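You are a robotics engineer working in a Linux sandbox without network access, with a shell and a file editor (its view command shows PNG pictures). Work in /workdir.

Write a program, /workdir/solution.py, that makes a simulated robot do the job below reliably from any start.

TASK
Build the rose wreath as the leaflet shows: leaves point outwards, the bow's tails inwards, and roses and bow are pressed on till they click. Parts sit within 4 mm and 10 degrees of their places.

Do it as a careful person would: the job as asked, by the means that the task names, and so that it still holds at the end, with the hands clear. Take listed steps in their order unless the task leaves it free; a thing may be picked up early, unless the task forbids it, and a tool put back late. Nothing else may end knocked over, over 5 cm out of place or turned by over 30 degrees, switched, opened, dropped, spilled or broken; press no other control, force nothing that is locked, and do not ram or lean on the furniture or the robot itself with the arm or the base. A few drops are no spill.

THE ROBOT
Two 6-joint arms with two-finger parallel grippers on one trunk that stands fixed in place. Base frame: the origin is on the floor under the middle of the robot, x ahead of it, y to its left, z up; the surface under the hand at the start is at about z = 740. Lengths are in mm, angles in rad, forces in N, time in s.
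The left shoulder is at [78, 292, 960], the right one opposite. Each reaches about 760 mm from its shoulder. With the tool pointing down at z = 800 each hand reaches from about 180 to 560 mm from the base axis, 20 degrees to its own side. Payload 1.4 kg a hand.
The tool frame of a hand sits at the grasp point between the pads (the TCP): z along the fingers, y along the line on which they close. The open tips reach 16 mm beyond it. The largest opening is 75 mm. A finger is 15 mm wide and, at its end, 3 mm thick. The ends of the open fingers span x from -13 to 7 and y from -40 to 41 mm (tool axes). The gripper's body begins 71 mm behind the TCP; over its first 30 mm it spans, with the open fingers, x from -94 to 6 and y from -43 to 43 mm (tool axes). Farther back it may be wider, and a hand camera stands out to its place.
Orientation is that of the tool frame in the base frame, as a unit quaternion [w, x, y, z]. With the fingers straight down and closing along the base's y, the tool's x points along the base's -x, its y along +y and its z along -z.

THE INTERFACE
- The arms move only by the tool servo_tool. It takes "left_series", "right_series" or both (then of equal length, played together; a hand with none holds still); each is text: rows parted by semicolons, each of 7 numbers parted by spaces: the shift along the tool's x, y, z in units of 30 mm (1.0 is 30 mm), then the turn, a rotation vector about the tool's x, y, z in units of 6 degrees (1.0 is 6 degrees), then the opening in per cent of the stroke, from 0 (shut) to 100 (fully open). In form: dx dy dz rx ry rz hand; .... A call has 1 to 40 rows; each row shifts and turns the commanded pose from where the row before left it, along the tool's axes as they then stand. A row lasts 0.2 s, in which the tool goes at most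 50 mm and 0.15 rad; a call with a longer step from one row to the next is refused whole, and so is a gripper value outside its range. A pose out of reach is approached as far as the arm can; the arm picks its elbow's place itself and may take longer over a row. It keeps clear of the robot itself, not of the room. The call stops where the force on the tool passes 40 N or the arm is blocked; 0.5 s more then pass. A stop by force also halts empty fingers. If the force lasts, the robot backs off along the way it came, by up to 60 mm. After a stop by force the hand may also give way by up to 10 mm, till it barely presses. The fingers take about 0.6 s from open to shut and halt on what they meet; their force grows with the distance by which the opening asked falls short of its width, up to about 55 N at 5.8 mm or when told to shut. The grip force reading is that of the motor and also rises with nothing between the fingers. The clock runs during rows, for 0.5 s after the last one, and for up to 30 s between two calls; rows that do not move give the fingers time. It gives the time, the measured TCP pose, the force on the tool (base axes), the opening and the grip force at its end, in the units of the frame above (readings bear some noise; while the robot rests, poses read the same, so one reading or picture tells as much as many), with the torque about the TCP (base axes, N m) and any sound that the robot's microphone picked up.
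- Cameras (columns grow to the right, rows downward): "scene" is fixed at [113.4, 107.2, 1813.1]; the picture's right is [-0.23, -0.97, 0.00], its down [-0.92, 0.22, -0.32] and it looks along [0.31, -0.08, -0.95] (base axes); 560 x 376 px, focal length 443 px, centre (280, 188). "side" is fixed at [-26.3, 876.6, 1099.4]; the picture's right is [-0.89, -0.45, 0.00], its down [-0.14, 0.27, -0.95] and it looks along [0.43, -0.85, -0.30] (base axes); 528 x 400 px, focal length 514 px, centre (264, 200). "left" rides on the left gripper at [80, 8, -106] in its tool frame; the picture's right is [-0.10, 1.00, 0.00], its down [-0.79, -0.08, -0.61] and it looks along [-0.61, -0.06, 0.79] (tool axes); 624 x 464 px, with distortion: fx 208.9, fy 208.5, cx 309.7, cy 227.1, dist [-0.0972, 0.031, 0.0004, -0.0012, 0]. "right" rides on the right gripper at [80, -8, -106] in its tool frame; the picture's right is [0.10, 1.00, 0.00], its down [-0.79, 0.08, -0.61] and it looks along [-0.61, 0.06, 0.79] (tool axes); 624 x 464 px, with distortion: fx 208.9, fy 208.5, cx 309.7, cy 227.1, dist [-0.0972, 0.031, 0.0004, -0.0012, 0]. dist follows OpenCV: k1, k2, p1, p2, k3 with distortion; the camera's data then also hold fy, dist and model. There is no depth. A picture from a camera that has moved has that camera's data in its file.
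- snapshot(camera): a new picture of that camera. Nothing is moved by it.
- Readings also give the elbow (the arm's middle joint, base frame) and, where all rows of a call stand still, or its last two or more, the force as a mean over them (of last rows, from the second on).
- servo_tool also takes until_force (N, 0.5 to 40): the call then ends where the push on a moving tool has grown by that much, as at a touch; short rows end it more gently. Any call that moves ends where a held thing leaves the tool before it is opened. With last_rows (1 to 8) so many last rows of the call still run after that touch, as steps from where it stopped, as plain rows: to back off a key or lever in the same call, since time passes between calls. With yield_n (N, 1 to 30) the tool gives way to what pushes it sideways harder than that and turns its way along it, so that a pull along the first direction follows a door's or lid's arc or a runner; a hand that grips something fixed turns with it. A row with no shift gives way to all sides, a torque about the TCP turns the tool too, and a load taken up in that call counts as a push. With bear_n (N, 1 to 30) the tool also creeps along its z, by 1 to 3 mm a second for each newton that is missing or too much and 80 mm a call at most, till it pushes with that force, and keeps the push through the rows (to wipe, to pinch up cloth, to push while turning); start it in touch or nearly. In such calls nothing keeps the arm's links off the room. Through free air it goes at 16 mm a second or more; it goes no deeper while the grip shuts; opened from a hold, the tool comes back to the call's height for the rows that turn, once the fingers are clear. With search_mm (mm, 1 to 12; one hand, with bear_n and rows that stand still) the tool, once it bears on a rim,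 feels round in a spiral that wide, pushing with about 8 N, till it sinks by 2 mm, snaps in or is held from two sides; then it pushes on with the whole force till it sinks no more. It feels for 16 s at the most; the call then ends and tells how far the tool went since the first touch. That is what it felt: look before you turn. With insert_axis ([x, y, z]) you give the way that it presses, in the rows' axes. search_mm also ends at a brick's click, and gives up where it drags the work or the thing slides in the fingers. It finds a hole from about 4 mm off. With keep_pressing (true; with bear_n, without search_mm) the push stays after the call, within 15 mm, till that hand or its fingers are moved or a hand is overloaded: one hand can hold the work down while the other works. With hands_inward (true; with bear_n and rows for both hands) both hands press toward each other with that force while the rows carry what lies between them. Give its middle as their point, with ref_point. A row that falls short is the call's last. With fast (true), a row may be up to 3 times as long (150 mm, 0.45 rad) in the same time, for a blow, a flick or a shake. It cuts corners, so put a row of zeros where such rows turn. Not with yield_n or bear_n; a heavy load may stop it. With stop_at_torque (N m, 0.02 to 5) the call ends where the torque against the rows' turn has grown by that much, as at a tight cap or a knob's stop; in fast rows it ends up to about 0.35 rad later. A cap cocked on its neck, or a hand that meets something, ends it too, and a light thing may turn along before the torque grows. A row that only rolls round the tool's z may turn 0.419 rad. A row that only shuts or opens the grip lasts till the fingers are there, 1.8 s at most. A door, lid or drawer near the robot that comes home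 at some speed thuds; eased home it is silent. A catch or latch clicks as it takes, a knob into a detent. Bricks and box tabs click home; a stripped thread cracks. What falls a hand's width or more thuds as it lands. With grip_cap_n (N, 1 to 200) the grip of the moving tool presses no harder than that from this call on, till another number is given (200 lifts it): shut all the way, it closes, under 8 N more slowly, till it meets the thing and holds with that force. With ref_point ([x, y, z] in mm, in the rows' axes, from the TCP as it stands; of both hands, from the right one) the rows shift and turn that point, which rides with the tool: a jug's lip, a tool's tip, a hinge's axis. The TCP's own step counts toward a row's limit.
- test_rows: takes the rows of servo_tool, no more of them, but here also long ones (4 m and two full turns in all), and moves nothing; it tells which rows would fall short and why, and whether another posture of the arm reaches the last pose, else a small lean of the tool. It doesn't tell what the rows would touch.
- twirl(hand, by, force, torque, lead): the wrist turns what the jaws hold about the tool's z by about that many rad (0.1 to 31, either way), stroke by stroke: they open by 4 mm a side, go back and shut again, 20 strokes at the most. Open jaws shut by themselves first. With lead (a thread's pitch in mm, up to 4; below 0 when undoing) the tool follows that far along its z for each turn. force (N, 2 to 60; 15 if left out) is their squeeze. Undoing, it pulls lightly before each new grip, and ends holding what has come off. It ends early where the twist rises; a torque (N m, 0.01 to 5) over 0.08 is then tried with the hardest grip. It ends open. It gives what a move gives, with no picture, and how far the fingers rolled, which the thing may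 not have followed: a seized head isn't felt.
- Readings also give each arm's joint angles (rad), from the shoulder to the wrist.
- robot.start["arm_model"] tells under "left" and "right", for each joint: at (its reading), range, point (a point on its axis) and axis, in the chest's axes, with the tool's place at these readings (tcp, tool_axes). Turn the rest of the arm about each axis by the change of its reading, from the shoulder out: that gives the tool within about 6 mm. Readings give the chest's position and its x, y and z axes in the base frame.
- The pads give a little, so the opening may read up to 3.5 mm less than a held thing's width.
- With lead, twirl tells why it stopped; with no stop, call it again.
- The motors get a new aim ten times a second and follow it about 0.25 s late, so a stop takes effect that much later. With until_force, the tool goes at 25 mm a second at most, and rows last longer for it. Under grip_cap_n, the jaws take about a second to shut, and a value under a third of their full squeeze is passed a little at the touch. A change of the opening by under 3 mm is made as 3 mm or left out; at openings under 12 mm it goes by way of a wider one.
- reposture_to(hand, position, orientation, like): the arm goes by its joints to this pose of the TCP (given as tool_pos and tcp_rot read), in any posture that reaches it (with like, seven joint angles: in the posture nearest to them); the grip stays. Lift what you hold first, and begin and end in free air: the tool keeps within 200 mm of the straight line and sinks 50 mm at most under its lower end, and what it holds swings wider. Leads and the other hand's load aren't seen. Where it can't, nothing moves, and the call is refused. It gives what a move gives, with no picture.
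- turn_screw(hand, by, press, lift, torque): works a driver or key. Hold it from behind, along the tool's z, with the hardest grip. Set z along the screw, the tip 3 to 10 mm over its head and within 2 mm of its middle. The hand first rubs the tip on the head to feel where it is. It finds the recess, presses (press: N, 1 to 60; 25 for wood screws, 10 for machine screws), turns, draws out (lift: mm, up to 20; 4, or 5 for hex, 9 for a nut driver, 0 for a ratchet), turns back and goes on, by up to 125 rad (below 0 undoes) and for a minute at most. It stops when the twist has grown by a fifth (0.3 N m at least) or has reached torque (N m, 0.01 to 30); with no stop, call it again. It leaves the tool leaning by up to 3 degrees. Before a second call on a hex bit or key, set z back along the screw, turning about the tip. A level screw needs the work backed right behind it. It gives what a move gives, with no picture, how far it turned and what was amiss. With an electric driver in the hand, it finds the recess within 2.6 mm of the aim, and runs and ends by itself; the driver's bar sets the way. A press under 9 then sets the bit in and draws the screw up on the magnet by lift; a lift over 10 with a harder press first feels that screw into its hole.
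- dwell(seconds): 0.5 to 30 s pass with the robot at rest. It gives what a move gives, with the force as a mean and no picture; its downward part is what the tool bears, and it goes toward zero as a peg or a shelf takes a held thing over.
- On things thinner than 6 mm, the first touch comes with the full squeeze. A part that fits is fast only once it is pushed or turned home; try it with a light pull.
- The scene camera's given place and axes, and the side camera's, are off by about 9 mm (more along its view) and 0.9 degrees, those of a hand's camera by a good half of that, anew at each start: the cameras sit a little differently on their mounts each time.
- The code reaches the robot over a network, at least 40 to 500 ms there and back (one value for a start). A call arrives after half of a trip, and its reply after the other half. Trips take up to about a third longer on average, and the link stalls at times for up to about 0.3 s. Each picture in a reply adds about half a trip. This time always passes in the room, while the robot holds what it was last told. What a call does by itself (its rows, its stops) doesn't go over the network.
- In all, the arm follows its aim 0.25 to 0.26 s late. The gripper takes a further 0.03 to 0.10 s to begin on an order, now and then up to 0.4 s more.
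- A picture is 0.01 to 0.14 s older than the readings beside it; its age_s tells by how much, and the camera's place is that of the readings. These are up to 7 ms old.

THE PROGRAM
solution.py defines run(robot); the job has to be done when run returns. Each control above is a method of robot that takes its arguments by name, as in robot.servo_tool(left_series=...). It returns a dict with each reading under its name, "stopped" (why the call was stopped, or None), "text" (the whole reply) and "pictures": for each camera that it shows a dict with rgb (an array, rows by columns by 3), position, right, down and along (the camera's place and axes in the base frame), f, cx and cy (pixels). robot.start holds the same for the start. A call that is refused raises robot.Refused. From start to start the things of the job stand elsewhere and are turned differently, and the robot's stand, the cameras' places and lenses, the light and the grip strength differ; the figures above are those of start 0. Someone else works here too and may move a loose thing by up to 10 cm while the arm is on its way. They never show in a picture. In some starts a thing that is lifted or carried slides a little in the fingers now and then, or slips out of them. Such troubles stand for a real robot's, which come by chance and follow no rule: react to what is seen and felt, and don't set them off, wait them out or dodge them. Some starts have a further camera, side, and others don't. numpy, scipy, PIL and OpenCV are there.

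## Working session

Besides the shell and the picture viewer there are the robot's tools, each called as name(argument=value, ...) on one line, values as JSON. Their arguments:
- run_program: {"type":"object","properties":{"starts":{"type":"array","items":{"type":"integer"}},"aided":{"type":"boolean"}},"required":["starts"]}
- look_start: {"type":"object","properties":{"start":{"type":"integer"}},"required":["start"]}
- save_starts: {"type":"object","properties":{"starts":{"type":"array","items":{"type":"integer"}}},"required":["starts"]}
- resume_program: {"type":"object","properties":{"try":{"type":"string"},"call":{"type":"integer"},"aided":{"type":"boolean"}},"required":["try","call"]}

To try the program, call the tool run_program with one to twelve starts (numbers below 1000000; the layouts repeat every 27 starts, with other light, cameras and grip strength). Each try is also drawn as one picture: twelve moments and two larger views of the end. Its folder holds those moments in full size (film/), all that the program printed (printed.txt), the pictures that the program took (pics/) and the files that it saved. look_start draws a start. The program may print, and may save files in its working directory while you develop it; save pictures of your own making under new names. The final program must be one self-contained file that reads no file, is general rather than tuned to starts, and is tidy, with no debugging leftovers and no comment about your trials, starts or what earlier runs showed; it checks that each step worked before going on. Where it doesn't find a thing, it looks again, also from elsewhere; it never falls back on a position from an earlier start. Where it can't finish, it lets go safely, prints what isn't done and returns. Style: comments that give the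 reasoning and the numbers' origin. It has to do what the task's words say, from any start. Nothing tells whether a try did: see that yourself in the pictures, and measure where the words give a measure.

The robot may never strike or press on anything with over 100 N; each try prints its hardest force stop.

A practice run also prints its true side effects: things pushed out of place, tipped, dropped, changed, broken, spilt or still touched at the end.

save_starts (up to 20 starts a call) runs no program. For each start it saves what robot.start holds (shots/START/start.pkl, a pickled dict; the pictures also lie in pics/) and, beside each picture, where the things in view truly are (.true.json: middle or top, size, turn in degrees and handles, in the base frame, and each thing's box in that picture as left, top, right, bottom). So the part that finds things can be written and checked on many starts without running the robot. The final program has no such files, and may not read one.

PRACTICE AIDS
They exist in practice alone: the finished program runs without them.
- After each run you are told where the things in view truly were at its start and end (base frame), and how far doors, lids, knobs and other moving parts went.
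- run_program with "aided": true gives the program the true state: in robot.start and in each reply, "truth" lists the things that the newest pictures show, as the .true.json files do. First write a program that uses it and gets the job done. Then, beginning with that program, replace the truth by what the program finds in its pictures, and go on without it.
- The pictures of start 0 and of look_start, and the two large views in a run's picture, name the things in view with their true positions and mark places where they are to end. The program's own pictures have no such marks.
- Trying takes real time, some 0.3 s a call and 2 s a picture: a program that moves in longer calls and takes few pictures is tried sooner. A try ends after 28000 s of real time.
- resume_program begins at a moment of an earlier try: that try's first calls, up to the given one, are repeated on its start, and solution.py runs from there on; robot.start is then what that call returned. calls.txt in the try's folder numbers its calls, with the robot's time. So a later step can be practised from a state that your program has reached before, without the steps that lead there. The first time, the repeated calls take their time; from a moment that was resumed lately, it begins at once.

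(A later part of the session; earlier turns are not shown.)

```bash
cd /workdir && cat src/e_calib.py src/f_space.py src/fa_find.py
```

```text
# ---------------------------------------------------------------- calibration

def find_board(view, low, high, turns, cell=3.0):
    """The place and turn, within bounds, at which a board best covers the grey in a picture."""
    reach = 190
    xs, ys = np.meshgrid(*(np.arange(a - reach, b + reach, cell) for a, b in zip(low, high)), indexing="ij")
    points = np.dstack([xs, ys, np.full(xs.shape, BOARD_TOP - 2)])
    pixels, seen = view.sees(points)
    grey, wood = view.like(["grey", "wood"], pixels)
    signed = ((grey - wood) * seen).astype(np.float32)
    span = np.arange(-reach, reach, cell)
    u, v = np.meshgrid(span, span, indexing="ij")
    best = (-np.inf,)
    for turn in turns:
        out = (np.abs(np.dstack([u, v]) @ rot_z(turn)[:2, :2]) - BOARD_HALF).max(2)
        kernel = np.where(np.abs(out) < 24, -np.sign(out), 0.2 * (out < 0)).astype(np.float32)
        score = cv2.matchTemplate(signed, kernel, cv2.TM_CCORR) / np.abs(kernel).sum()
        i, j = np.unravel_index(score.argmax(), score.shape)
        best = max(best, (score[i, j], low[0] + i * cell, low[1] + j * cell, turn))
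    return best[0], np.array(best[1:])


def lying(place, z=TABLE):
    return pose(rot_z(place[2]), [place[0], place[1], z])


def on_top(points):
    """A board's side is too dark to tell from its shadow: only the top's edges are trusted."""
    return points[:, 2] > 13.5


class Calibration:
    """Learns the arms' errors, and the places of the two boards, from every picture that shows a board's edges."""

    NOISE = loose(0.25, 0.0012)  # of one camera pose, beyond what the errors of Arm explain

    # Postures that spread each joint widely: whether the camera aims between the boards or at the arm's own one,
    # its distance, and the tool's roll, outward lean and sideways lean.  All keep the hand 120 mm above the table.
    POSTURES = ((0, 340, 0, 0.25, 0), (0, 290, 1.5, 0.45, 0.2), (0, 330, 0.7, 0.1, -0.3), (0, 260, -0.6, 0.55, 0.1),
                (0, 330, -1.5, 0.2, 0.3), (1, 300, -0.8, 0.3, -0.25), (1, 250, 0.1, 0.1, 0), (1, 330, 1.3, 0.5, 0.15))

    def __init__(self, arms, boards):
        self.arms, self.boards, self.first = arms, np.array(boards), np.array(boards)
        self.sights, self.seats = [], []

    def add(self, view, board, T, H, noise=0.0):
        """Note that a picture shows a board (or, with None, something lying flat) at the pose T."""
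        weight = H @ np.linalg.inv(np.eye(6) + (self.NOISE + noise) @ H)
        self.sights.append((self.arms.index(view.arm), view.q, view.slack, board, inv(view.T) @ T, weight))

    def glance(self, view):
        """A rough sight of each board, which can be had while the errors are still several degrees."""
        for board, place in enumerate(self.boards):
            score, found = find_board(view, place[:2] - 66, place[:2] + 66, place[2] + np.arange(-9, 10, 1.5) * DEG)
            if score > 0.2:
                T = lying(found)
                H = self.information(view, T)
                M = freedoms(T, view.T[:3, 3])
                self.add(view, board, T, H, M @ loose([3, 3, 25], [0.1, 0.1, 0.02]) @ M.T)

    def information(self, view, T):
        points, moves, _, _, lengths, free = match(view, BOARD, T, 2)
        J = np.c_[moves, np.cross(points - view.T[:3, 3], moves)]
        return J.T @ (J * (0.01 * np.minimum(lengths, 6) * free)[:, None])

    def measure(self, view, reaches=(5, 3, 2)):
        for board, place in enumerate(self.boards):
            guess = Guess(BOARD, lying(place), loose(reaches[0], 0.004 * reaches[0]), [view], view.T[:3, 3], on_top)
            H = fit([guess], reaches)
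            if guess.share > 0.35 and guess.met[0] > 60:
                self.add(view, board, guess.T, H)

    def measure_fingers(self, arm, views):
        """Where the camera sits on the hand, from the outline of the open fingers."""
        bare = [View(view.picture, arm.eye, view.wood) for view in views]
        guess = Guess(Shape(fingers(views[0].width)), np.eye(4), loose(4, 0.008), bare, arm.eye[:3, 3], lambda points: points[:, 2] > -48)
        H = fit([guess], (12, 8, 5, 3, 2, 2))
        if guess.share > 0.5:
            weight = H @ np.linalg.inv(np.eye(6) + loose(0.15, 0.001) @ H)
            self.seats.append((self.arms.index(arm), inv(guess.T) @ arm.eye, weight))

    def solve(self, rounds=2):
        """Robust least squares over both arms' errors and the boards' places."""
        usual = np.r_[Arm.USUAL, Arm.USUAL, self.first.ravel()]
        spread = np.r_[Arm.SPREAD, Arm.SPREAD, [20, 20, 0.05] * 2]
        for _ in range(rounds):
            x = np.r_[self.arms[0].errors, self.arms[1].errors, self.boards.ravel()]
            H, g = np.diag(spread ** -2.0), (usual - x) / spread ** 2
            self.misses = []  #DEV
            for number, q, slack, board, seen, weight in self.sights:
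                camera, moves = self.arms[number].camera(q, slack)
                T = lying(self.boards[board])
                miss = twist(camera @ seen, T, camera[:3, 3])
                J = np.zeros((6, len(x)))
                J[:, 30 * number:30 * number + 30] = moves
                J[:, 60 + 3 * board:63 + 3 * board] = -freedoms(T, camera[:3, 3])[:, [0, 1, 5]]
                self.misses.append(miss @ weight @ miss)  #DEV
                weight = weight / (1 + miss @ weight @ miss / 12)
                H, g = H + J.T @ weight @ J, g + J.T @ weight @ miss
            for number, eye, weight in self.seats:
                now, own = self.arms[number].eye, slice(30 * number + 24, 30 * number + 30)
                J = freedoms(now, now[:3, 3])
                H[own, own] += J.T @ weight @ J
                g[own] += J.T @ weight @ twist(now, eye, now[:3, 3])
            x = x + np.linalg.solve(H, g)
            self.arms[0].errors, self.arms[1].errors, self.boards = x[:30], x[30:60], x[60:].reshape(2, 3)

    def place(self, view):
        view.T = view.arm.camera(view.q, view.slack)[0]
        view.hidden[:] = 0
        view.hidden = view.behind([(hand_shape(round(view.width)), view.T @ inv(view.arm.eye))]).hidden

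    def start(self, views):
        """Calibrate from the first pictures: by the fingers, by the boards' colour, and then ever more closely by their edges."""
        for arm in self.arms:
            self.measure_fingers(arm, [view for view in views if view.arm is arm][:4])
        self.solve()
        for view in views:
            self.place(view)
        for reaches in (None, None, (16, 12, 8, 5), (8, 5, 3, 2), (3, 2, 2)):
            self.sights = []
            for view in views:
                if reaches:
                    self.measure(view, reaches)
                else:
                    self.glance(view)
            self.solve(6)
            for view in views:
                self.place(view)
        # Each of an arm's nine pictures shows a board or both; with under half of that, its errors are not pinned down.
        if np.bincount([sight[0] for sight in self.sights], minlength=2).min() < 5:
            raise Trouble("the boards are not found")
# ---------------------------------------------------------------- room to move

def stack(R, p):
    """Poses from stacks of rotations and places."""
    T = np.zeros(np.broadcast_shapes(np.shape(R)[:-2], np.shape(p)[:-1]) + (4, 4))
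    T[..., :3, :3], T[..., :3, 3], T[..., 3, 3] = R, p, 1
    return T


def spread_out(T, points):
    """The same points carried by each pose of a stack."""
    return points.astype(np.float32) @ T[:, :3, :3].transpose(0, 2, 1).astype(np.float32) + T[:, None, :3, 3].astype(np.float32)


def grid(*axes):
    return np.stack(np.meshgrid(*axes, indexing="ij"), -1).reshape(-1, len(axes))


def batches(items, size):
    return np.array_split(items, len(items) // size + 1)


def finger_back(z):
    """The tool's x at a finger's sloping back; its straight front is at 7 and its end at z = 16."""
    return np.interp(z, [-64, -45, -20, 4, 16], [-94.5, -56.5, -34.5, -13.5, -7])


def finger_points(depths, spacing):
    """Points on both faces of both fingers of a shut gripper."""
    return np.array([[x, side * y, z] for z in depths for side in (-1, 1)
                     for x in np.linspace(finger_back(z), 7, int((7 - finger_back(z)) / spacing) + 2)
                     for y in (0.01, np.interp(z, [-64, -45, -20, 4, 16], [24, 21, 8, 4.5, 3]))])


TIPS = finger_points((16, 12, 7, 1, -5, -11), 5)
PLATES = finger_points((-21, -33, -45, -55, -64), 14)
BODY = np.vstack([grid(np.linspace(-94, 6, 8), np.linspace(-45, 45, 7), [-72]),  # the rail
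                  *(circle(radius, z, 14, (-44, 0)) for radius, z in ((45, -95), (32, -115), (50, -138), (62, -160), (62, -195))),
                  grid(np.linspace(0, 70, 6), [0], [-111]),  # the camera's rod, and its cube of 24 mm
                  grid([-12, 12], [-20, 0, 20], [-12, 12]) @ rot_y(-0.66).T + [87.3, 0, -115.5]])
WRIST = np.array([-44.0, 0, -166])  # a motor stands out from here, away from the robot
# Balls that hold a hand, for keeping the two arms apart: x, y, z and radius.
BALLS = np.array([[0, 0, 0, 42], [-25, 0, -42, 62], [-44, 0, -85, 70], [*WRIST, 70], [35, 0, -111, 25], [87, 0, -115, 28]])


def arm_balls(arm, q):
    tool, joints, axes = arm.kin.chain(q)
    joints[1:4] -= np.outer((joints[1:4] - joints[0]) @ axes[1], axes[1])
    across = np.cross(UP, unit(joints[3] - joints[0]))
    over = unit(np.cross(joints[3] - joints[2], across))  # the forearm runs above the line of its joints
    motor = apply(tool, WRIST) + 65 * unit(np.cross(tool[:3, 2], across))
    links = np.vstack([np.linspace(joints[1], joints[2], 5), np.linspace(joints[2], joints[3], 6) + 25 * over, joints[3], motor])
    return np.vstack([apply(tool, BALLS[:, :3]), links]), np.r_[BALLS[:, 3], np.full(len(links), 52)]


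def apart(first, second):
    """The gap between two sets of balls."""
    return (np.linalg.norm(first[0][:, None] - second[0], axis=2) - first[1][:, None] - second[1]).min()


class Heights:
    """The height of whatever stands on each spot of the table."""

    CELL, CORNER, SIZE = 2.0, np.array([60.0, -820.0]), np.array([450, 820])

    def __init__(self, top=None, table=None):
        if top is None:
            top = np.full(self.SIZE, TABLE, np.float32)
            top[:54] = 888  # the arms keep clear of the robot's own bar, which test_rows shows to end at x = 168
        self.top, self.table = top, table  # the second tells which spots belong to the work space on the table
        self.grown = {}

    def cells(self, points):
        return tuple(np.clip(((points[..., i] - self.CORNER[i]) / self.CELL + 0.5).astype(int), 0, self.SIZE[i] - 1) for i in (0, 1))

    def within(self, point, radius):
        return np.linalg.norm(np.moveaxis(np.indices(self.SIZE), 0, 2) * self.CELL + self.CORNER - point[:2], axis=2) < radius

    def including(self, things):
        top = self.top.copy()
        for shape, T in things:
            points = apply(T, shape.surface)
            np.maximum.at(top, self.cells(points), points[:, 2])
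        return Heights(np.maximum(top, cv2.medianBlur(top, 3)), self.table)

    def under(self, points, radius=0):
        """The greatest height within a radius of each point."""
        size = 2 * max(round(radius / self.CELL), 0) + 1
        if size not in self.grown:
            self.grown[size] = cv2.dilate(self.top, cv2.getStructuringElement(cv2.MORPH_ELLIPSE, (size, size)))
        return self.grown[size][self.cells(points)]

    def room(self, places, level):
        """How far from each place the top stays at a level."""
        flat = (np.abs(self.top - level) < 1) & self.table
        return self.CELL * cv2.distanceTransform(flat.astype(np.uint8), cv2.DIST_L2, 5)[self.cells(places)]

    def clears(self, T, points, beside, above, widths=None):
        """For each pose, whether these points keep their distances; widths opens points on the fingers."""
        world = spread_out(T, points)
        if widths is not None:
            world += np.sign(points[:, 1:2]).astype(np.float32) * (T[:, None, :3, 1] * np.reshape(widths, (-1, 1, 1)) / 2).astype(np.float32)
        return (world[..., 2] - self.under(world, beside)).min(1, initial=np.inf) > above

    def free(self, T, widths, beside=0, above=0):
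        """For each tool pose, whether the hand touches nothing; the distances add to the least ones."""
        motor = spread_out(T, WRIST[None])[:, 0] + 60 * unit([1, 0, 0] - T[:, :3, 2] * T[:, :1, 2])
        widths, free = np.broadcast_to(widths, len(T)), motor[:, 2] - self.under(motor, 56) > 45
        for points, side, top, opens in ((TIPS, 2, 1, True), (BODY, 8, 4, False), (PLATES, 8, 3, True)):
            free[free] = self.clears(T[free], points, side + beside, top + above, widths[free] if opens else None)
        return free
# ---------------------------------------------------------------- finding the parts

ARCS, ROSES = ("looped", "plain"), ("orange", "white")
NAMES = {"looped": "looped arc", "plain": "plain arc", "leaf": "leaf", "orange": "orange rose", "white": "white rose", "bow": "bow"}
FOUND, SURE = 0.53, 0.63  # qualities of a find: the right part and pose get 0.55 to 0.9, anything else less
STOCK = {"looped": 1, "plain": 3, "bow": 1, "orange": 3, "white": 3, "leaf": 5}
# The tilts, in degrees about its x and y, in which a part stays on a flat top or (the leaf, upright) in a slot.
RESTS = {"looped": [(0, 0)], "plain": [(0, 0)], "bow": [(0, 0)], "leaf": [(0, 34), (0, 34), (0, 0), (61, 1), (-61, 1), (0, -167)],
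         **dict.fromkeys(ROSES, [(0, 0), (0, 64), (0, 180)])}


def slotted(shape, T):
    """Only a slot keeps a leaf upright."""
    return (shape is SHAPES["leaf"]) & (T[..., 2, 2] > 0.98)


def resting(shape, R, places, ground):
    """Poses with these turns, their middles over these places, lowered onto the ground."""
    T = stack(R, at_height(places, 0)) @ pose(None, -shape.middle)
    rises = [(ground.under(world) - world[..., 2]).max(1) for world in (spread_out(some, shape.sparse) for some in batches(T, 500))]
    T[:, 2, 3] += np.where(slotted(shape, T), ground.under(T[:, :3, 3]) - T[:, 2, 3], np.concatenate(rises))
    return T


def best_views(views, point, count):
    """The pictures that show a point largest, and from different sides."""
    views = [view for view in views if view.sees(point + circle(12, 0, 4))[1].all()]
    offsets = np.array([view.T[:3, 3] - point for view in views]).reshape(-1, 3)
    worth, chosen = np.array([view.focal[0] for view in views]) / np.linalg.norm(offsets, axis=1), []
    for _ in range(min(count, len(views))):
        chosen.append(worth.argmax())
        worth *= ramp(np.linalg.norm(unit(offsets) - unit(offsets[chosen[-1]]), axis=1), -0.2, 0.7)
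        worth[chosen] = 0
    return [views[i] for i in chosen]


def cover(shape, views, point, blur):
    """A function that rates many poses at once, in pictures blurred by so many mm.

    Half is for the shape lying on its colours, and half for their ending where it does, in twelve directions."""
    (corners, inward), ways, layers = shape.corners, circle(1, 0)[:, :2].astype(np.float32), []
    for view in views:
        scale = view.focal[0] / np.linalg.norm(view.T[:3, 3] - point)
        either = np.max([view.paint(name) for name in shape.spots], 0)
        # One piece of a thing may hide another, so any of its colours counts for something; hidden pixels tell nothing.
        images = [either] + [cv2.addWeighted(either, 0.6, view.paint(name), 0.4, 0) for name in shape.spots]
        images = [cv2.GaussianBlur(np.where(view.hidden, np.uint8(110), image), (0, 0), max(0.3, blur * scale)) for image in images]
        layers.append((view, images, ways * ((1 + blur) * scale + 0.7)))

    def score(T):
        total = 0
        for view, (either, *images), steps in layers:
            local = inv(view.T) @ T
            total += sum(sample(image, view.pixels(spread_out(local, points))).sum(1) for image, points in zip(images, shape.spots.values())) / 70
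            pixels = view.pixels(spread_out(local, corners)).astype(np.float32)
            last = (ways @ pixels.transpose(0, 2, 1)).argmax(2)
            ends = np.take_along_axis(pixels, last[..., None], 1)
            within = view.pixels((corners + (3 + blur) * inward)[last] @ local[:, :3, :3].transpose(0, 2, 1) + local[:, None, :3, 3])
            total += (np.maximum(sample(either, ends - steps), sample(either, within)) - sample(either, ends + steps)).mean(1)
        return total / (2 * 255 * len(views))

    return lambda T: np.concatenate([score(some) for some in batches(T, 800)])


def facing(guess):
    """For each of its pictures, how squarely a guess's surface faces the camera: from 0, all edge on, to 1."""
    shape = guess.shape
    sights = unit(apply(inv(guess.T), np.array([view.T[:3, 3] for view in guess.views])) - shape.middle)
    return np.abs(sights @ shape.normals.T) @ shape.areas / shape.areas.sum()


def fitted(shape, T, views):
    """A guess fitted from a rough pose, with its quality: how well edges and colours bear it out, from 0 to 1."""
    guess = Guess(shape, T, loose(3, 3 / shape.size), views)
    fit([guess], (6, 4, 3, 2, 2), [loose(0.7, 0.002)] * len(views))
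    covers = [cover(shape, [view], guess.pivot, 0)(guess.T[None])[0] for view in guess.views]
    weights = facing(guess) ** 2  # a picture that shows a blade edge on tells little
    guess.quality = np.sqrt(max(weights @ covers / weights.sum(), 0) * (weights @ guess.met) / max(weights @ guess.shown, 10 * weights.mean()))
    return guess


def search(kinds, point, reach, views, ground, hints=()):
    """The part that best explains the pictures near a point: its quality from 0 to 1, its kind and its pose.

    Random poses are scored by the colours under them, the best are bred for a few rounds, and the last ones are fitted."""
    rng, shape, count = np.random.default_rng(1), SHAPES[kinds[-1]], 6000
    tilts = at_height(rng.choice(RESTS[kinds[0]], count) * DEG, 0)
    leans = rng.normal(size=(count, 3)) * rng.choice([0, 0, 0.2, 0.3 if kinds[0] in ARCS else 0.8], (count, 1))
    R = Rotation.from_rotvec(np.outer(rng.uniform(0, 2 * np.pi, count), UP)) * Rotation.from_rotvec(leans) * Rotation.from_rotvec(tilts)
    T = resting(shape, R.as_matrix(), point[:2] + rng.uniform(-reach, reach, (count, 2)), ground)
    keys = np.array([[0, 0, 0], [0, 0, 30]]) if kinds[0] in ROSES else thin(shape.sparse, 30)
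    for step, kept in ((3.5, 40), (2.8, 28), (2.2, 20), (1.7, 14), (1.3, 10), (1, 8), (0, 6)):
        scores = cover(shape, views, point, 0.7 * step)(T)
        lowered = resting(shape, T[:, :3, :3], spread_out(T, shape.middle[None])[:, 0, :2], ground)
        scores -= np.minimum(0.008 * np.abs(T - lowered)[:, 2, 3], 0.04 if kinds[0] == "leaf" else 0.2)
        places, tilts, best = spread_out(T, keys), tilt_of(T), []
        for _ in range(kept):
            best.append(scores.argmax())
            # The survivors are to differ from each other, in their tilts too.
            scores -= np.linalg.norm(places - places[best[-1]], axis=2).mean(1) < 9
            scores -= (np.abs(tilts - tilts[best[-1]]) < 0.5) * (0.2 if kinds[0] in ROSES else 0.02)
        T = T[best]
        if step:
            moves = rng.normal(size=(kept, 50, 6)) * step * np.r_[1, 1, 0.7, np.array([0.8, 0.8, 1.2]) / shape.size]
            moves[:, 0] = 0
            middles = spread_out(T, shape.middle[None])
            R = Rotation.from_rotvec(moves[..., 3:].reshape(-1, 3)).as_matrix().reshape(kept, -1, 3, 3) @ T[:, None, :3, :3]
            T = stack(R, middles + moves[..., :3]).reshape(-1, 4, 4) @ pose(None, -shape.middle)
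            if kinds[0] in ARCS:  # an arc may also slide along its ring
                T = T @ stack(Rotation.from_rotvec(np.outer(rng.permutation(moves[..., 0].ravel()) / 35 * moves.any(2).ravel(), UP)).as_matrix(), 0 * UP)
    scores, found = cover(shape, views, point, 0)(T), {}
    for kind in kinds:
        guesses = [fitted(SHAPES[kind], start, views[:4]) for start in [*T[scores > scores.max() - (0.08 if kind in ARCS else 0.25)], *hints]]
        guesses.append(fitted(SHAPES[kind], max(guesses, key=lambda guess: guess.quality).T, views[:4]))
        found[kind] = max(guesses, key=lambda guess: guess.quality)
        search.last = [(round(float(g.quality), 2), kind[0], round(np.nan_to_num(tilt_of(g.T)) / DEG)) for g in guesses]  #DEV
    # Two kinds of arc differ only in pegs, slots and loop: the right one has more of its outline on edges.
    kind = max(found, key=lambda kind: found[kind].met.sum())
    sideways = kind == "leaf" and abs(found[kind].T[2, 1]) > 0.7  # from above, such a leaf is little more than a line
    return max(guess.quality for guess in found.values()) + 0.1 * sideways, kind, found[kind].T


class Colours:
    """For each spot of the table, how well the pictures agree that something of each colour lies on it."""

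    def __init__(self, views, ground):
        self.spots = grid(np.arange(130, 860, 5), np.arange(-700, 760, 5)).reshape(146, -1, 2)
        level = ground.under(self.spots)
        points = np.array([np.dstack([self.spots, np.minimum(level, BOARD_TOP) + height]) for height in (7, 14, 21)])
        totals, weights = np.zeros(points.shape[:3] + (len(PAINTS),)), np.full(points.shape[:3], 0.15)
        for view in views:
            pixels, seen = view.sees(points)
            rays = points - view.T[:3, 3]
            seen &= ground.table[ground.cells(points + rays * (TABLE - 15 - points[..., 2:]) / rays[..., 2:])]  # the floor's colours mislead
            weight = seen * view.focal[0] / np.linalg.norm(rays, axis=3)
            totals += weight[..., None] * sample(np.dstack([view.paint(name) for name in PAINTS]), pixels) / 255
            weights += weight
        self.maps = ramp((totals / weights[..., None]).max(0), 0.2, 1) * ((level < BOARD_TOP + 10) & ground.table[ground.cells(self.spots)])[..., None]

    def erase(self, points, radius):
        near = np.zeros(self.spots.shape[:2], np.uint8)
        for x, y in ((points[:, :2] - self.spots[0, 0]) / 5).round().astype(int).tolist():
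            cv2.circle(near, (y, x), round(radius / 5), 1, -1)
        self.maps[near > 0] = 0

    def peak(self, paint, size):
        heat = cv2.GaussianBlur(self.maps[..., PAINTS.index(paint)], (0, 0), size / 5)
        return heat.max(), self.spots[np.unravel_index(heat.argmax(), heat.shape)]


def table_top(views, boards, spots):
    """Which of some spots lie within the table's edges.  The floor may look much like it, but not just like it."""
    points, votes, weights = np.dstack([spots, np.full(spots.shape[:2], TABLE)]), 0, 0.05
    for view in views:
        pixels, seen = view.sees(points)
        weight = seen * unit(view.T[:3, 3] - points)[..., 2] ** 2
        votes, weights = votes + weight * view.like(["table"], pixels)[0], weights + weight
    covered = np.any([(np.abs((spots - place[:2]) @ rot_z(place[2])[:2, :2]) < BOARD_HALF + 5).all(2) for place in boards], 0)
    bare = (votes / weights > 0.65) | covered
    # The table's front passes for its top in places, so the front edge is the line that has the most bare spots behind it.
    front, edges = (spots[..., 0] < boards[:, 0].min()) & (np.abs(spots[..., 1] - boards[:, 1].mean()) < 400), []
    for angle in np.arange(-15, 15, 0.5):
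        depths = spots @ polar(1, angle)
        order = np.argsort(-depths[front])
        gains = np.cumsum(bare[front][order] - 0.5)
        edges.append((gains.max(), depths >= depths[front][order][gains.argmax()]))
    behind = max(edges, key=lambda edge: edge[0])[1]
    labels = cv2.connectedComponents(cv2.morphologyEx(np.uint8(bare & behind), cv2.MORPH_OPEN, np.ones((3, 3))), connectivity=4)[1]
    corners = cv2.boxPoints(cv2.minAreaRect(cv2.findNonZero(np.uint8(np.isin(labels, labels[covered]) & (labels > 0)))))
    return cv2.fillConvexPoly(np.zeros(bare.shape, np.uint8), corners.round().astype(int), 1) & behind


def map_table(views, boards):
    """The heights of the boards and of all tall things: whatever no picture sees the bare top through."""
    ground = Heights().including([(BOARD, lying(place)) for place in boards])
    step, levels = 5, np.arange(0, 330, 15)
    spots = ground.CORNER + ground.CELL * np.moveaxis(np.indices(ground.SIZE // step), 0, 2) * step
    points = np.array([np.dstack([spots, np.full(spots.shape[:2], TABLE + level)]) for level in levels], np.float32)
    empty, table = np.zeros(points.shape[:3], np.uint8), table_top(views, boards, spots)
    for view in views:
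        bare = np.uint8(255) * (view.paint("wood") > 128)
        for place in boards:
            BOARD.draw(view, lying(place), bare, value=255)
        pixels, seen = view.sees(points)
        empty += seen & (sample(cv2.erode(bare, np.ones((3, 3))), pixels) > 128)
    tall = np.cumprod(empty == 0, 0).sum(0).astype(np.float32) * levels[1] * table
    # The space round the boards, and in front of them, is kept for the parts; seen only from afar, these can pass for something tall.
    beside = np.abs(spots[..., 1] - boards[:, 1].mean()) < np.ptp(boards[:, 1]) / 2 + BOARD_HALF[1] + 130
    tall[spots[..., 0] < boards[:, 0].min() - np.where(beside, 0, BOARD_HALF[0] + 40)] = 0
    # The parts' own blobs are lower and narrower than this; they are found and mapped one by one.
    tall = cv2.morphologyEx(tall * (tall > 50), cv2.MORPH_OPEN, np.ones((3, 3)))
    # Wood-coloured print lets a picture see through a thing, so dents are filled.
    tall = cv2.dilate(np.where(tall > 0, cv2.morphologyEx(tall, cv2.MORPH_CLOSE, np.ones((1, 25))), 0), np.ones((3, 3)))
    # The parts lie within 130 mm of the boards, and may be moved by 100 more; what lies farther off is not touched.
    reach = np.ptp(boards[:, :2], axis=0) / 2 + BOARD_HALF + 230
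    table &= (np.abs(spots - boards[:, :2].mean(0)) < reach).all(2)
    spread = [cv2.resize(image, tuple(ground.SIZE[::-1]), interpolation=cv2.INTER_NEAREST) for image in (tall, table)]
    return Heights(np.maximum(ground.top, TABLE + spread[0]).astype(np.float32), spread[1] > 0)


def find_parts(views, ground, known, missing, closer, add):
    """Look in the pictures for the missing parts, beside the known things; the big ones come first.

    known and missing give the present lists, closer takes near pictures of a point, and add notes a find."""
    colours, doubts = Colours([view.behind(known()) for view in views], ground), []

    def identify(kinds, point, pictures, least):
        things = [(shape, T) for shape, T in known() if np.linalg.norm(apply(T, shape.middle) - point) < 190]
        if len(pictures) < 2:
            return FOUND / 2
        pictures = [view.behind(things) for view in pictures]
        quality, kind, T = search(kinds, point, 35 if kinds is ARCS else 16, pictures, ground.including(things))
        say("  find", kind, point[:2], "heat %.2f quality %.2f" % (heat, quality), "close" * (least == FOUND), getattr(search, "last", 0))  #DEV
        mark(pictures * (least == FOUND), "find %.2f" % quality, (kind, T))  #DEV
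        if quality > least and kind in missing():
            add(kind, T)
        return quality

    for kinds, paint, size in ((ARCS, "green", 20), (["bow"], "red", 12), (["orange"], "orange", 11), (["white"], "white", 11), (["leaf"], "green", 10)):
        left = copy.deepcopy(colours)
        for _ in range(sum(kind in kinds for kind in missing()) + 5):
            for shape, T in known():
                left.erase(apply(T, shape.sparse), 8)
            heat, spot = left.peak(paint, size)
            if heat < (0.12 if kinds is not ARCS else 0.3) or not set(kinds) & set(missing()):
                break
            point = np.r_[spot, ground.under(spot) + 13]
            left.erase(point[None], 2 * size)
            doubts.append((identify(kinds, point, best_views(views, point, 5), SURE) + 0.3 * heat, kinds, point))
    for promise, kinds, point in sorted(doubts, key=lambda doubt: -doubt[0] - (doubt[1] is ARCS)):
        explained = any(np.linalg.norm(apply(T, shape.sparse)[:, :2] - point[:2], axis=1).min() < 8 for shape, T in known())
        if promise > 0.32 and not explained and set(kinds) & set(missing()):
            with contextlib.suppress(Trouble):
                identify(kinds, point, closer(point, 3), FOUND)
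```

```bash
cd /workdir && cat src/g_grasps.py
```

```text
# ---------------------------------------------------------------- grasps

APPROACH = 38.0  # the straight run along the fingers before a grasp and after a release
AWKWARD = 1.5  # the cost from which a grasp holds a part poorly


def grips(kind):
    """Pairs of faces that the fingers can close on: middle, direction, width, cost, and whether the part can be fitted so."""
    across = [rot_z(angle)[:, 0] for angle in np.arange(0, 180, 15) * DEG]
    if kind in ROSES:
        return [([0, 0, 20], [1, 0, 0], 44, 0, True), ([0, 0, 4], [1, 0, 0], 26, 0.8, False)]
    if kind == "leaf":
        return [([24, 0, 17.3], [0, 1, 0], 37.2, 0, True), ([0, 0, 0], [0, 1, 0], 6.9, 1.5, False), ([0, 0, -4], [1, 0, 0], 3, 2, False)] + \
               [([25, 12 * side, 18], unit(np.array([-0.25, -0.2 * side, 1])), 3, 2, False) for side in (-1, 1)]
    if kind == "bow":
        return [([0, 0, 20], [1, 0, 0], 19, 0.2, True), ([0, 0, 18], [0, 1, 0], 62.6, 0, True)] + \
               [([0, 0, 4], way, 26, 1.5, False) for way in across[::2]]
    return [([*polar(RING_MID, angle), 9.5], rot_z(angle * DEG)[:, 0], 34.6, abs(angle) / 30, True) for angle in (0, -15, 15, -29, 29)] + \
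           [([*polar(RING_MID, angle), 18.5], way, 5.7, 2.5, False) for angle in PEGS[kind] for way in across]


class Grasps:
    """All the ways to hold one kind of part, as tool poses in the part's frame."""

    DEPTHS = {5: 0.0, 8: 0.05, 11: 0.25, 13: 0.6}  # the tool's z at the contact, and the cost of so little overlap
    # For a part that is hard to reach, a grasp may be askew, or to one side so that one finger passes it closely.
    # The part then lines up as the fingers close.  The numbers are a turn in degrees and a shift along the tool's y.
    SKEWS = [(0 * UP, 0)] + [(rot_y(way) @ [angle, 0, 0], 0) for angle in (12, 24) for way in np.arange(0, 360, 60) * DEG] + \
            [(np.array([angle, 0, 0]), aside) for angle in (-24, -12, 0, 12, 24) for aside in (-4, 4)]

    def __init__(self, kind):
        self.points = thin(SHAPES[kind].surface, 2.5 if kind != "leaf" else 1.5).astype(np.float32)
        # A rose is the same at every turn about its axis.
        self.turns = np.array([pose(rot_z(angle * DEG)) for angle in range(0, 360, 15 if kind in ROSES else 360)])
        rounds = np.array([rot_y(angle) @ rot_z(flip) for angle in np.arange(0, 360, 7.5) * DEG for flip in (0, np.pi)])
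        columns = []
        for grip, (middle, way, width, cost, fits) in enumerate(grips(kind)):
            frame = Rotation.align_vectors([way], [[0, 1, 0]])[0].as_matrix()
            for depth, shallow in self.DEPTHS.items():
                straight = stack(frame @ rounds, middle) @ pose(None, [0, 0, -depth])
                for skew, aside in self.SKEWS[:1 if cost > 2 else 13 if kind in ROSES else None]:
                    angle = np.linalg.norm(skew)
                    turns = frame @ rounds @ rot(skew * DEG) if aside else frame @ rot(skew * DEG) @ rounds
                    tools = stack(turns, middle) @ pose(None, [0, aside, -depth])
                    numbers = width, cost + shallow + angle / 6 + 0.3 * abs(aside), fits and angle < 15, grip, aside
                    columns.append((tools.astype(np.float32), straight.astype(np.float32), *(np.full(len(rounds), x) for x in numbers)))
        self.tools, self.held, self.widths, self.costs, self.fits, self.grip, self.aside = (np.concatenate(column) for column in zip(*columns))
        # From above, a rose's petals hide its socket from the hand's camera, and so its tilt.
        self.blind = (kind in ROSES) * 0.7 * ramp(unit(spread_out(self.held, np.array([[80, 0, -106]]))[:, 0])[:, 2], 0.75, 0.95)
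        self.needs, self.skewed = np.full(len(self.tools), -1.0), (self.tools != self.held).any((1, 2))

    def spans(self, tools, beside):
        """How far the part reaches towards either finger; endless if it meets the body."""
        local = (self.points - tools[:, None, :3, 3]) @ tools[:, :3, :3]
        x, y, z = np.moveaxis(local, -1, 0)
        between_fingers = (z < 16 + beside) & (x < 7 + beside) & (x > finger_back(z) - beside)
        return np.where(z.min(1) < -55, np.inf, [np.where(between_fingers, side * y, -75).max(1) for side in (-1, 1)])

    def opening(self, chosen):
        """The opening that each grasp needs; endless where the fingers would close on something else, or slip over an edge."""
        unknown = np.unique(chosen[self.needs[chosen] < 0])
        for some in batches(unknown, 200):
            wide = 2 * self.spans(self.tools[some], 3.0).max(0)
            sound = (2 * self.spans(self.held[some], 0.5).max(0) < self.widths[some] + 4) & (wide < 67)
            sound &= ~self.skewed[some] | (self.spans(self.tools[some], -2.0).sum(0) > 0.88 * self.widths[some] - 2.5)
            self.needs[some] = np.where(sound, np.minimum(wide + 14 - 2 * np.abs(self.aside[some]), 75), np.inf)
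        return self.needs[chosen]


grasps_of = functools.lru_cache(Grasps)


def leaning(arm, point, angles):
    """Turns of a tool at a point, from how far it points outwards and sideways and how it is rolled."""
    out, side, roll = angles.T
    azimuth = np.arctan2(*(point[:2] - arm.kin.foot)[::-1])
    return (Rotation.from_euler("ZYX", np.c_[azimuth + 0 * out, -out, side]) * Rotation.from_rotvec(np.outer(roll, UP))).as_matrix() @ TOOL_DOWN


def effort(arm, T, width, least):
    """What it costs an arm to work at each tool pose; endless if a joint has less room than the least."""
    costs = np.full(len(T), np.inf)
    above = np.flatnonzero((T[:, 2, 2] < -0.5) & (T[:, 2, 3] + 16 * T[:, 2, 2] - np.abs(T[:, 2, 1]) * (width / 2 + 3) > TABLE - 3))
    for likely in batches(above, 20000) if len(above) else ():
        room = np.minimum(arm.room(T[likely]), arm.room(T[likely] @ pose(None, [0, 0, -APPROACH])))
        # The joints' jitter grows as the arm nears a stop or stretches out.
        costs[likely] = np.where(room > least, 5 * np.maximum(0.2 - room, 0) + 22 * np.maximum(0.08 - room, 0) + 2 * (1 + T[likely, 2, 2]), np.inf)
    return costs


def hindrance(T, opening, width, heights, give):
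    """What the things around add to that, when the hand comes in along its fingers and shuts them; give is taken off the margins."""
    back = [T @ pose(None, [0, 0, -APPROACH * share]) for share in (0.3, 0.65, 1)]
    good = np.isfinite(opening)
    for poses, widths in ((T, opening), (T, width), *((poses, opening) for poses in back)):
        good[good] = heights.free(poses[good], widths[good], -give, -1.5 * give)
    roomy = good.copy()
    roomy[good] = heights.free(T[good], opening[good], 4, 1.5) & heights.free(back[0][good], opening[good], 4, 3)
    return np.where(good, 0.8 * ~roomy, np.inf)


def takes(arm, grasps, P, chosen, tools, heights, least=-0.04, extra=None, give=0.0):
    """For each pose of a part and each chosen grasp: the least cost over the part's turns, and the tool pose that has it.

    Where an extra cost for each pair is given, only the cheapest pair of all is sure to be worked out."""
    T = P[:, None, None].astype(np.float32) @ (grasps.turns @ tools[:, None]).astype(np.float32)
    shape, T = T.shape[:3], T.reshape(-1, 4, 4)
    numbers = np.broadcast_to(chosen[:, None], shape).ravel()
    bounds = effort(arm, T, grasps.widths[numbers], least) + (0 if extra is None else np.repeat(extra.ravel(), shape[2]))
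    order, costs = np.argsort(bounds)[:np.isfinite(bounds).sum()], np.full(len(T), np.inf)
    for begin in range(0, len(order), 500):
        some = order[begin:begin + 500]
        if extra is not None and costs.min() <= bounds[some[0]]:
            break
        # A part never lies in the fingers quite as planned, which is what the margins were for.
        costs[some] = bounds[some] + hindrance(T[some], grasps.opening(numbers[some]), grasps.widths[numbers[some]], heights, give + 2 * bool(arm.load))
    best = costs.reshape(shape).argmin(2) + shape[2] * np.arange(shape[0] * shape[1]).reshape(shape[:2])
    return costs[best], T[best].astype(float)


def plain_grasp(arms, part, heights):
    """The best grasp that holds a part well, as the tool's pose, its opening and its width; None if there is no room for one."""
    grasps = grasps_of(part.kind)
    chosen = np.flatnonzero(grasps.costs < AWKWARD)
    costs, T = (np.hstack(column)[0] for column in zip(*(takes(arm, grasps, part.T[None], chosen, grasps.tools[chosen], heights, 0.05) for arm in arms)))
    chosen = np.tile(chosen, len(arms))
    best = [(costs + grasps.costs[chosen]).argmin()]
    return (T[best], grasps.needs[chosen[best]], grasps.widths[chosen[best]]) if np.isfinite(costs.min()) else None


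def varied(tools, costs, count):
    """The cheapest of each bunch of grasps that point alike."""
    order, cell = np.argsort(costs)[:np.isfinite(costs).sum()], 0.15
    while len(order) > count:
        features = np.c_[tools[order, :3, 2] / cell, tools[order, :3, 0] / 1.2, tools[order, :3, 3] / (150 * cell)]
        order, cell = order[np.sort(np.unique(features.round(), axis=0, return_index=True)[1])], cell * 1.3
        if cell > 1:
            break
    return order[:count]


class Planner:
    """Works out the next move for one loose part: to a seat, or to a spot from which it can be brought there."""

    DETOUR = 3.0  # the cost of putting a part down and taking it up again

    def __init__(self, arms, part, seats, direct, heights, reserved, spots):
        """seats holds, for each way to fit the part, the poses that it goes through; direct tells whether it is due.

        reserved is heights with the wreath's place filled, and spots are places to put it down, each with a cost."""
        self.arms, self.part, self.seats, self.direct = arms, part, seats, direct
        self.heights, self.reserved, self.spots, self.grasps = heights, reserved, spots, grasps_of(part.kind)
        self.easiest = np.inf  # the least cost of a grasp that the plan found room for

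    def seating(self, arm, chosen, tools):
        """For each seat and grasp, the cost of fitting the part so, and the tool's pose."""
        give = 1.5 * (self.part.setbacks >= 1)  # a seat between other parts may leave little room
        costs, T = takes(arm, self.grasps, np.concatenate(self.seats), chosen, tools, self.heights, 0.03 if arm.load else 0.12, give=give)
        costs += 4 * np.maximum(0.3 - arm.room(T), 0)  # this is the finest work
        costs, T = (each.reshape(self.seats.shape[:2] + each.shape[1:]) for each in (costs, T))
        return np.where(self.grasps.fits[chosen], costs.mean(1) + self.grasps.blind[chosen], np.inf), T[:, -1]

    def plain(self, R, margin=0.52):
        """The grasps that a bare top allows, when the part lies on it with this turn, and that cost little more than the best."""
        grasps, bare = self.grasps, Heights()
        T = resting(self.part.shape, R[None], np.array([[500.0, 0]]), bare) @ grasps.tools
        chosen = np.flatnonzero((grasps.costs < 1.3) & (T[:, 2, 2] < -0.6))
        chosen = chosen[np.isfinite(hindrance(T[chosen], grasps.opening(chosen), grasps.widths[chosen], bare, 0))]
        return chosen[grasps.costs[chosen] < grasps.costs[chosen].min(initial=1.3) + margin]

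    def onward(self, P, spots, plain):
        """What it will cost to go on from each pose, perhaps by way of others among them; spots are the costs of lying there."""
        grasps, taking, ends = self.grasps, [np.full((len(P), 1), np.inf)], [[np.inf]]
        for arm in self.arms if len(plain) else ():
            rest = self.seating(arm, plain, grasps.held[plain])[0].min(0)
            some = varied(grasps.tools[plain], np.minimum(rest, 9) + grasps.costs[plain], 36)
            taking.append(takes(arm, grasps, P, plain[some], grasps.tools[plain[some]], self.heights, 0.05)[0] + grasps.costs[plain[some]])
            ends.append(rest[some])
        taking, ends = np.hstack(taking), np.concatenate(ends)
        for _ in range(3):
            costs = (taking + ends).min(1)
            ends = np.minimum(ends, self.DETOUR + (taking + (costs + spots)[:, None]).min(0, initial=np.inf))
        # Where no plain grasp leads on, nearer and more upright is better; a leaf is righted best if it points away.
        distance = np.linalg.norm(P[:, :2, 3] - self.seats[:, -1, :2, 3].mean(0), axis=1)
        return np.where(np.isfinite(costs), costs, 3 * self.DETOUR + distance / 100 + (1 - P[:, 2, 2]) * (4 - 3 * P[:, 0, 0])) + spots

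    def releases(self):
        """Poses in which the part may be let go, and what each costs; it may lean, as long as it falls the right way."""
        kind, poses, costs = self.part.kind, [], []
        # A part that lies the wrong way up may have to be turned in two goes, or first be brought nearer as it is.
        most = 0 if self.part.T[2, 2] > 0.7 else 90 if self.part.T[2, 2] > -0.7 else 180
        tilts = RESTS[kind][:1] + [tilt for tilt in RESTS[kind] if 45 < np.hypot(*tilt) <= most]
        for tilt in tilts:
            rest, yaws = rot(np.r_[tilt, 0] * DEG), np.arange(0, 360, 30 if any(tilt) or kind not in ROSES else 360) * DEG
            R = np.tile([rot_z(yaw) for yaw in yaws], (len(self.spots), 1, 1))
            spots = np.repeat(self.spots, len(yaws), 0)
            P = resting(self.part.shape, R @ rest, spots[:, :2], self.heights)
            under = self.reserved.under(spread_out(P, self.part.shape.sparse), 8)
            flat = (np.ptp(under, axis=1) < 1) & (under[:, 0] < BOARD_TOP + 1)
            R, spots, onward = R[flat], spots[flat], self.onward(P[flat], spots[flat, 2], self.plain(rest))
            leans = np.vstack([0 * UP, circle(18, 0, 4)])
            if kind == "leaf" and len(tilts) > 1 and tilt == tilts[0]:  # it easily falls on its side, but over its tips only from 68 degrees on
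                leans = np.vstack([0 * UP, circle(18, 0, 8), [0, -34, 0], [0, 34, 0], [0, 50, 0]])
            if kind in ROSES and tilt == RESTS[kind][1]:  # from about 100 degrees on it would roll on to its head
                leans = np.vstack([leans, [0, 26, 0]])
            for lean in leans * DEG:
                poses.append(resting(self.part.shape, R @ rot(lean) @ rest, spots[:, :2], self.heights))
                costs.append(self.DETOUR + onward + 4 * np.linalg.norm(lean) + 4 * (rest[2, 2] < 0))
        return pose(None, 1.5 * UP) @ np.concatenate(poses), np.concatenate(costs)

    def deliver(self, arm, chosen, tools, spent):
        """The cheapest end for any of some grasps: the cost, the grasp's place in the list, the tool's pose and the seat's number."""
        best = (np.inf, None, None, None)
        if self.direct:
            costs, T = self.seating(arm, chosen, tools)
            seat, i = np.unravel_index((costs + spent).argmin(), costs.shape)
            best = (costs[seat, i] + spent[i], i, T[seat, i], seat)
        if best[0] > spent.min() + self.DETOUR + 0.5 and len(self.releases[1]):
            some = varied(tools, spent, 36)
            costs, T = takes(arm, self.grasps, self.releases[0], chosen[some], tools[some], self.heights, -0.03 if arm.load else 0.03, self.releases[1][:, None] + spent[some])
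            spot, i = np.unravel_index(costs.argmin(), costs.shape)
            best = min(best, (costs[spot, i], some[i], T[spot, i], None), key=lambda each: each[0])
        return best

    def plan(self):
        """The arm, the grasp and the tool's pose at the part for the cheapest whole move; awkward grasps are only tried in need."""
        grasps, best = self.grasps, (np.inf, None, None, None)
        fixed = slotted(self.part.shape, self.part.T)
        for low, high in ((0, 0.7), (0.7, 2.4), (2.4, 9)):
            if best[0] < low + self.DETOUR + 1:
                break
            chosen, options = np.flatnonzero((grasps.costs >= low) & (grasps.costs < high) & ~(grasps.skewed & fixed)), []
            for arm in self.arms:
                (costs,), (T,) = takes(arm, grasps, self.part.T[None], chosen, grasps.tools[chosen], self.heights)
                spent = costs + grasps.costs[chosen] + 1.5 * np.array([(arm.side, grasps.grip[i]) in self.part.failed for i in chosen])
                spent += 20 * fixed * np.maximum(0.22 - arm.room(T), 0)  # setting it upright in its slot takes reach to spare
                good = varied(grasps.tools[chosen], spent, 250)
                options += [(spent[good].min(), arm, chosen[good], spent[good], T[good])] if len(good) else []
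                self.easiest = grasps.costs[chosen[good]].min(initial=self.easiest)
            for least, arm, numbers, spent, T in sorted(options, key=lambda option: option[0]):
                if least < best[0]:
                    cost, i, _, _ = self.deliver(arm, numbers, grasps.held[numbers], spent)
                    best = (cost, arm, numbers[i], T[i]) if cost < best[0] else best
        self.cost = best[0]  #DEV
        return best[1:]

    # ---- pushing

    def outlooks(self, moves):
        """What it will cost to take the part up after each of some moves along the table."""
        part, grasps, heights = self.part, self.grasps, self.heights
        rest = rot_z(heading_of(part.T)) @ rot(np.r_[RESTS[part.kind][0], 0] * DEG)
        ends = spread_out(moves, part.middle[None])[:, 0]
        P = resting(part.shape, moves[:, :3, :3] @ rest, ends[:, :2], heights)
        # Where no plain grasp will do, it is the better the less the arm has to stretch; it must not be pushed out of reach.
        stretch = cdist(np.vstack([part.middle, ends])[:, :2], [arm.kin.foot for arm in self.arms]).min(1)
        costs = np.where(stretch[1:] < max(stretch[0], 640), 3 + np.maximum(stretch[1:] - 450, 0) / 20, np.inf)
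        uneven = np.ptp(heights.under(spread_out(P, part.shape.sparse)), axis=1) > 1
        plain = self.plain(rest, 1.3)
        plain = plain[varied(grasps.tools[plain], grasps.costs[plain], 120)]
        for arm in self.arms:
            costs = np.minimum(costs, (takes(arm, grasps, P, plain, grasps.tools[plain], heights, 0.02)[0] + grasps.costs[plain]).min(1) + 1.5 * uneven)
        # It must not run into anything higher than what it rests on; within 50 mm of the table's edge, it must move away from that.
        points = apply(part.T, part.shape.sparse)
        level = np.maximum(heights.under(points), np.quantile(heights.under(points), 0.8))
        edge = Heights(0 * heights.top, heights.table).room(np.vstack([part.middle, ends]), 0)
        return np.where(edge[1:] > min(edge[0] + 4, 50), costs + 15 * (heights.under(spread_out(moves, points)) > level + 2).mean(1), np.inf)

    def strokes(self):
        """Ways to push the part with a fingertip: where it starts, its move, and the part's own move in part and in full."""
        part, points = self.part, apply(self.part.T, self.grasps.points)
        spots = part.middle + at_height(grid(*[np.arange(-2.7, 2.7, 0.06) * part.shape.size] * 2), 0)
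        spots[:, 2] = self.heights.under(spots, 6) + 1.5
        gaps = np.where(points[:, 2] > spots[:, 2:] + 1.5, cdist(spots[:, :2], points[:, :2]), np.inf)
        ring = np.abs(gaps.min(1) - 10) < 1.2  # the shut tips are 14 by 6 mm
        spots, touched = spots[ring], points[gaps[ring].argmin(1)]
        some = np.unique((spots / (0.25 * part.shape.size)).round(), axis=0, return_index=True)[1]
        for spot, point, skew in ((spots[i], touched[i], skew) for i in some for skew in (-0.55, 0, 0.55)):
            way, turn, moves = rot_z(skew) @ unit((point - spot) * [1, 1, 0]), 0, [np.eye(4)]
            if way @ part.T[:3, 2] > 0 and abs(part.T[2, 1]) > 0.7:  # on its side, it is to topple back, not over
                continue
            # The touched point goes with the finger, and the part swings round it as a dragged thing does, till it slips off.
            for run in range(5, 61, 5):
                lever = rot_z(turn) @ ((point - part.middle) * [1, 1, 0])
                turn += 5 * np.cross(lever, way)[2] / (lever @ lever + 1.2 * part.shape.size ** 2)
                moves.append(nudge(np.eye(4), np.r_[run * way, turn * UP], point))
                slips = abs(turn - skew) > 0.95
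                if run > 10 and (slips or run in (30, 60)):
                    start = point - 10 * way
                    yield np.r_[start[:2], spot[2]], (run + 5) * way, moves[len(moves) * 2 // 3], moves[-1]
                if slips:
                    break

    def push(self):
        """The best push with shut fingers, for a part that is hard to take: its cost, the arm, the tool's first pose and its move."""
        part, best = self.part, (np.inf, None, None, None)
        whole, alone = (heights.including([(part.shape, part.T)]) for heights in (self.heights, Heights()))
        strokes = list(self.strokes())
        if not strokes:
            return best
        starts, moves, *stages = (np.array(column) for column in zip(*strokes))
        outlooks = np.mean([self.outlooks(stage) for stage in stages], 0)
        for arm in self.arms:
            R = leaning(arm, part.middle, grid(np.linspace(-0.2, 1.03, 8), [-0.4, 0, 0.4], np.arange(-1.6, 1.7, 0.4)))
            # The lowest corner of the fingers' end is to be at the start's height.
            T = stack(R, starts[:, None] - 16 * R[:, :, 2] + np.outer(np.abs(R[:, 2, :2]) @ [7, 3], UP)).reshape(-1, 4, 4)
            ways, costs = np.repeat(moves, len(R), 0), np.repeat(outlooks, len(R)) + effort(arm, T, 0, -0.02)
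            for some in batches(np.argsort(costs), 500):
                if costs[some[0]] >= best[0]:
                    break
                totals = costs[some] + hindrance(T[some], np.zeros(len(some)), np.zeros(len(some)), whole, 0)
                tips = spread_out(stack(np.eye(3), 8 * unit(ways[some])) @ T[some], TIPS)
                touch = np.where(tips[..., 2] < alone.under(tips), tips[..., 2], 0).max(1) - apply(part.T, part.shape.sparse)[:, 2].min()
                totals += np.where(touch > 0, touch / part.shape.size * 4, np.inf)  # a push high up tips a part over
                for share in (0.35, 0.7, 1):
                    later = stack(np.eye(3), share * ways[some]) @ T[some]
                    totals[~self.heights.free(later, 0) | (arm.room(later) < -0.02)] = np.inf
                if totals.min() < best[0]:
                    best = totals.min(), arm, T[some[totals.argmin()]], ways[some[totals.argmin()]]
        return best
```

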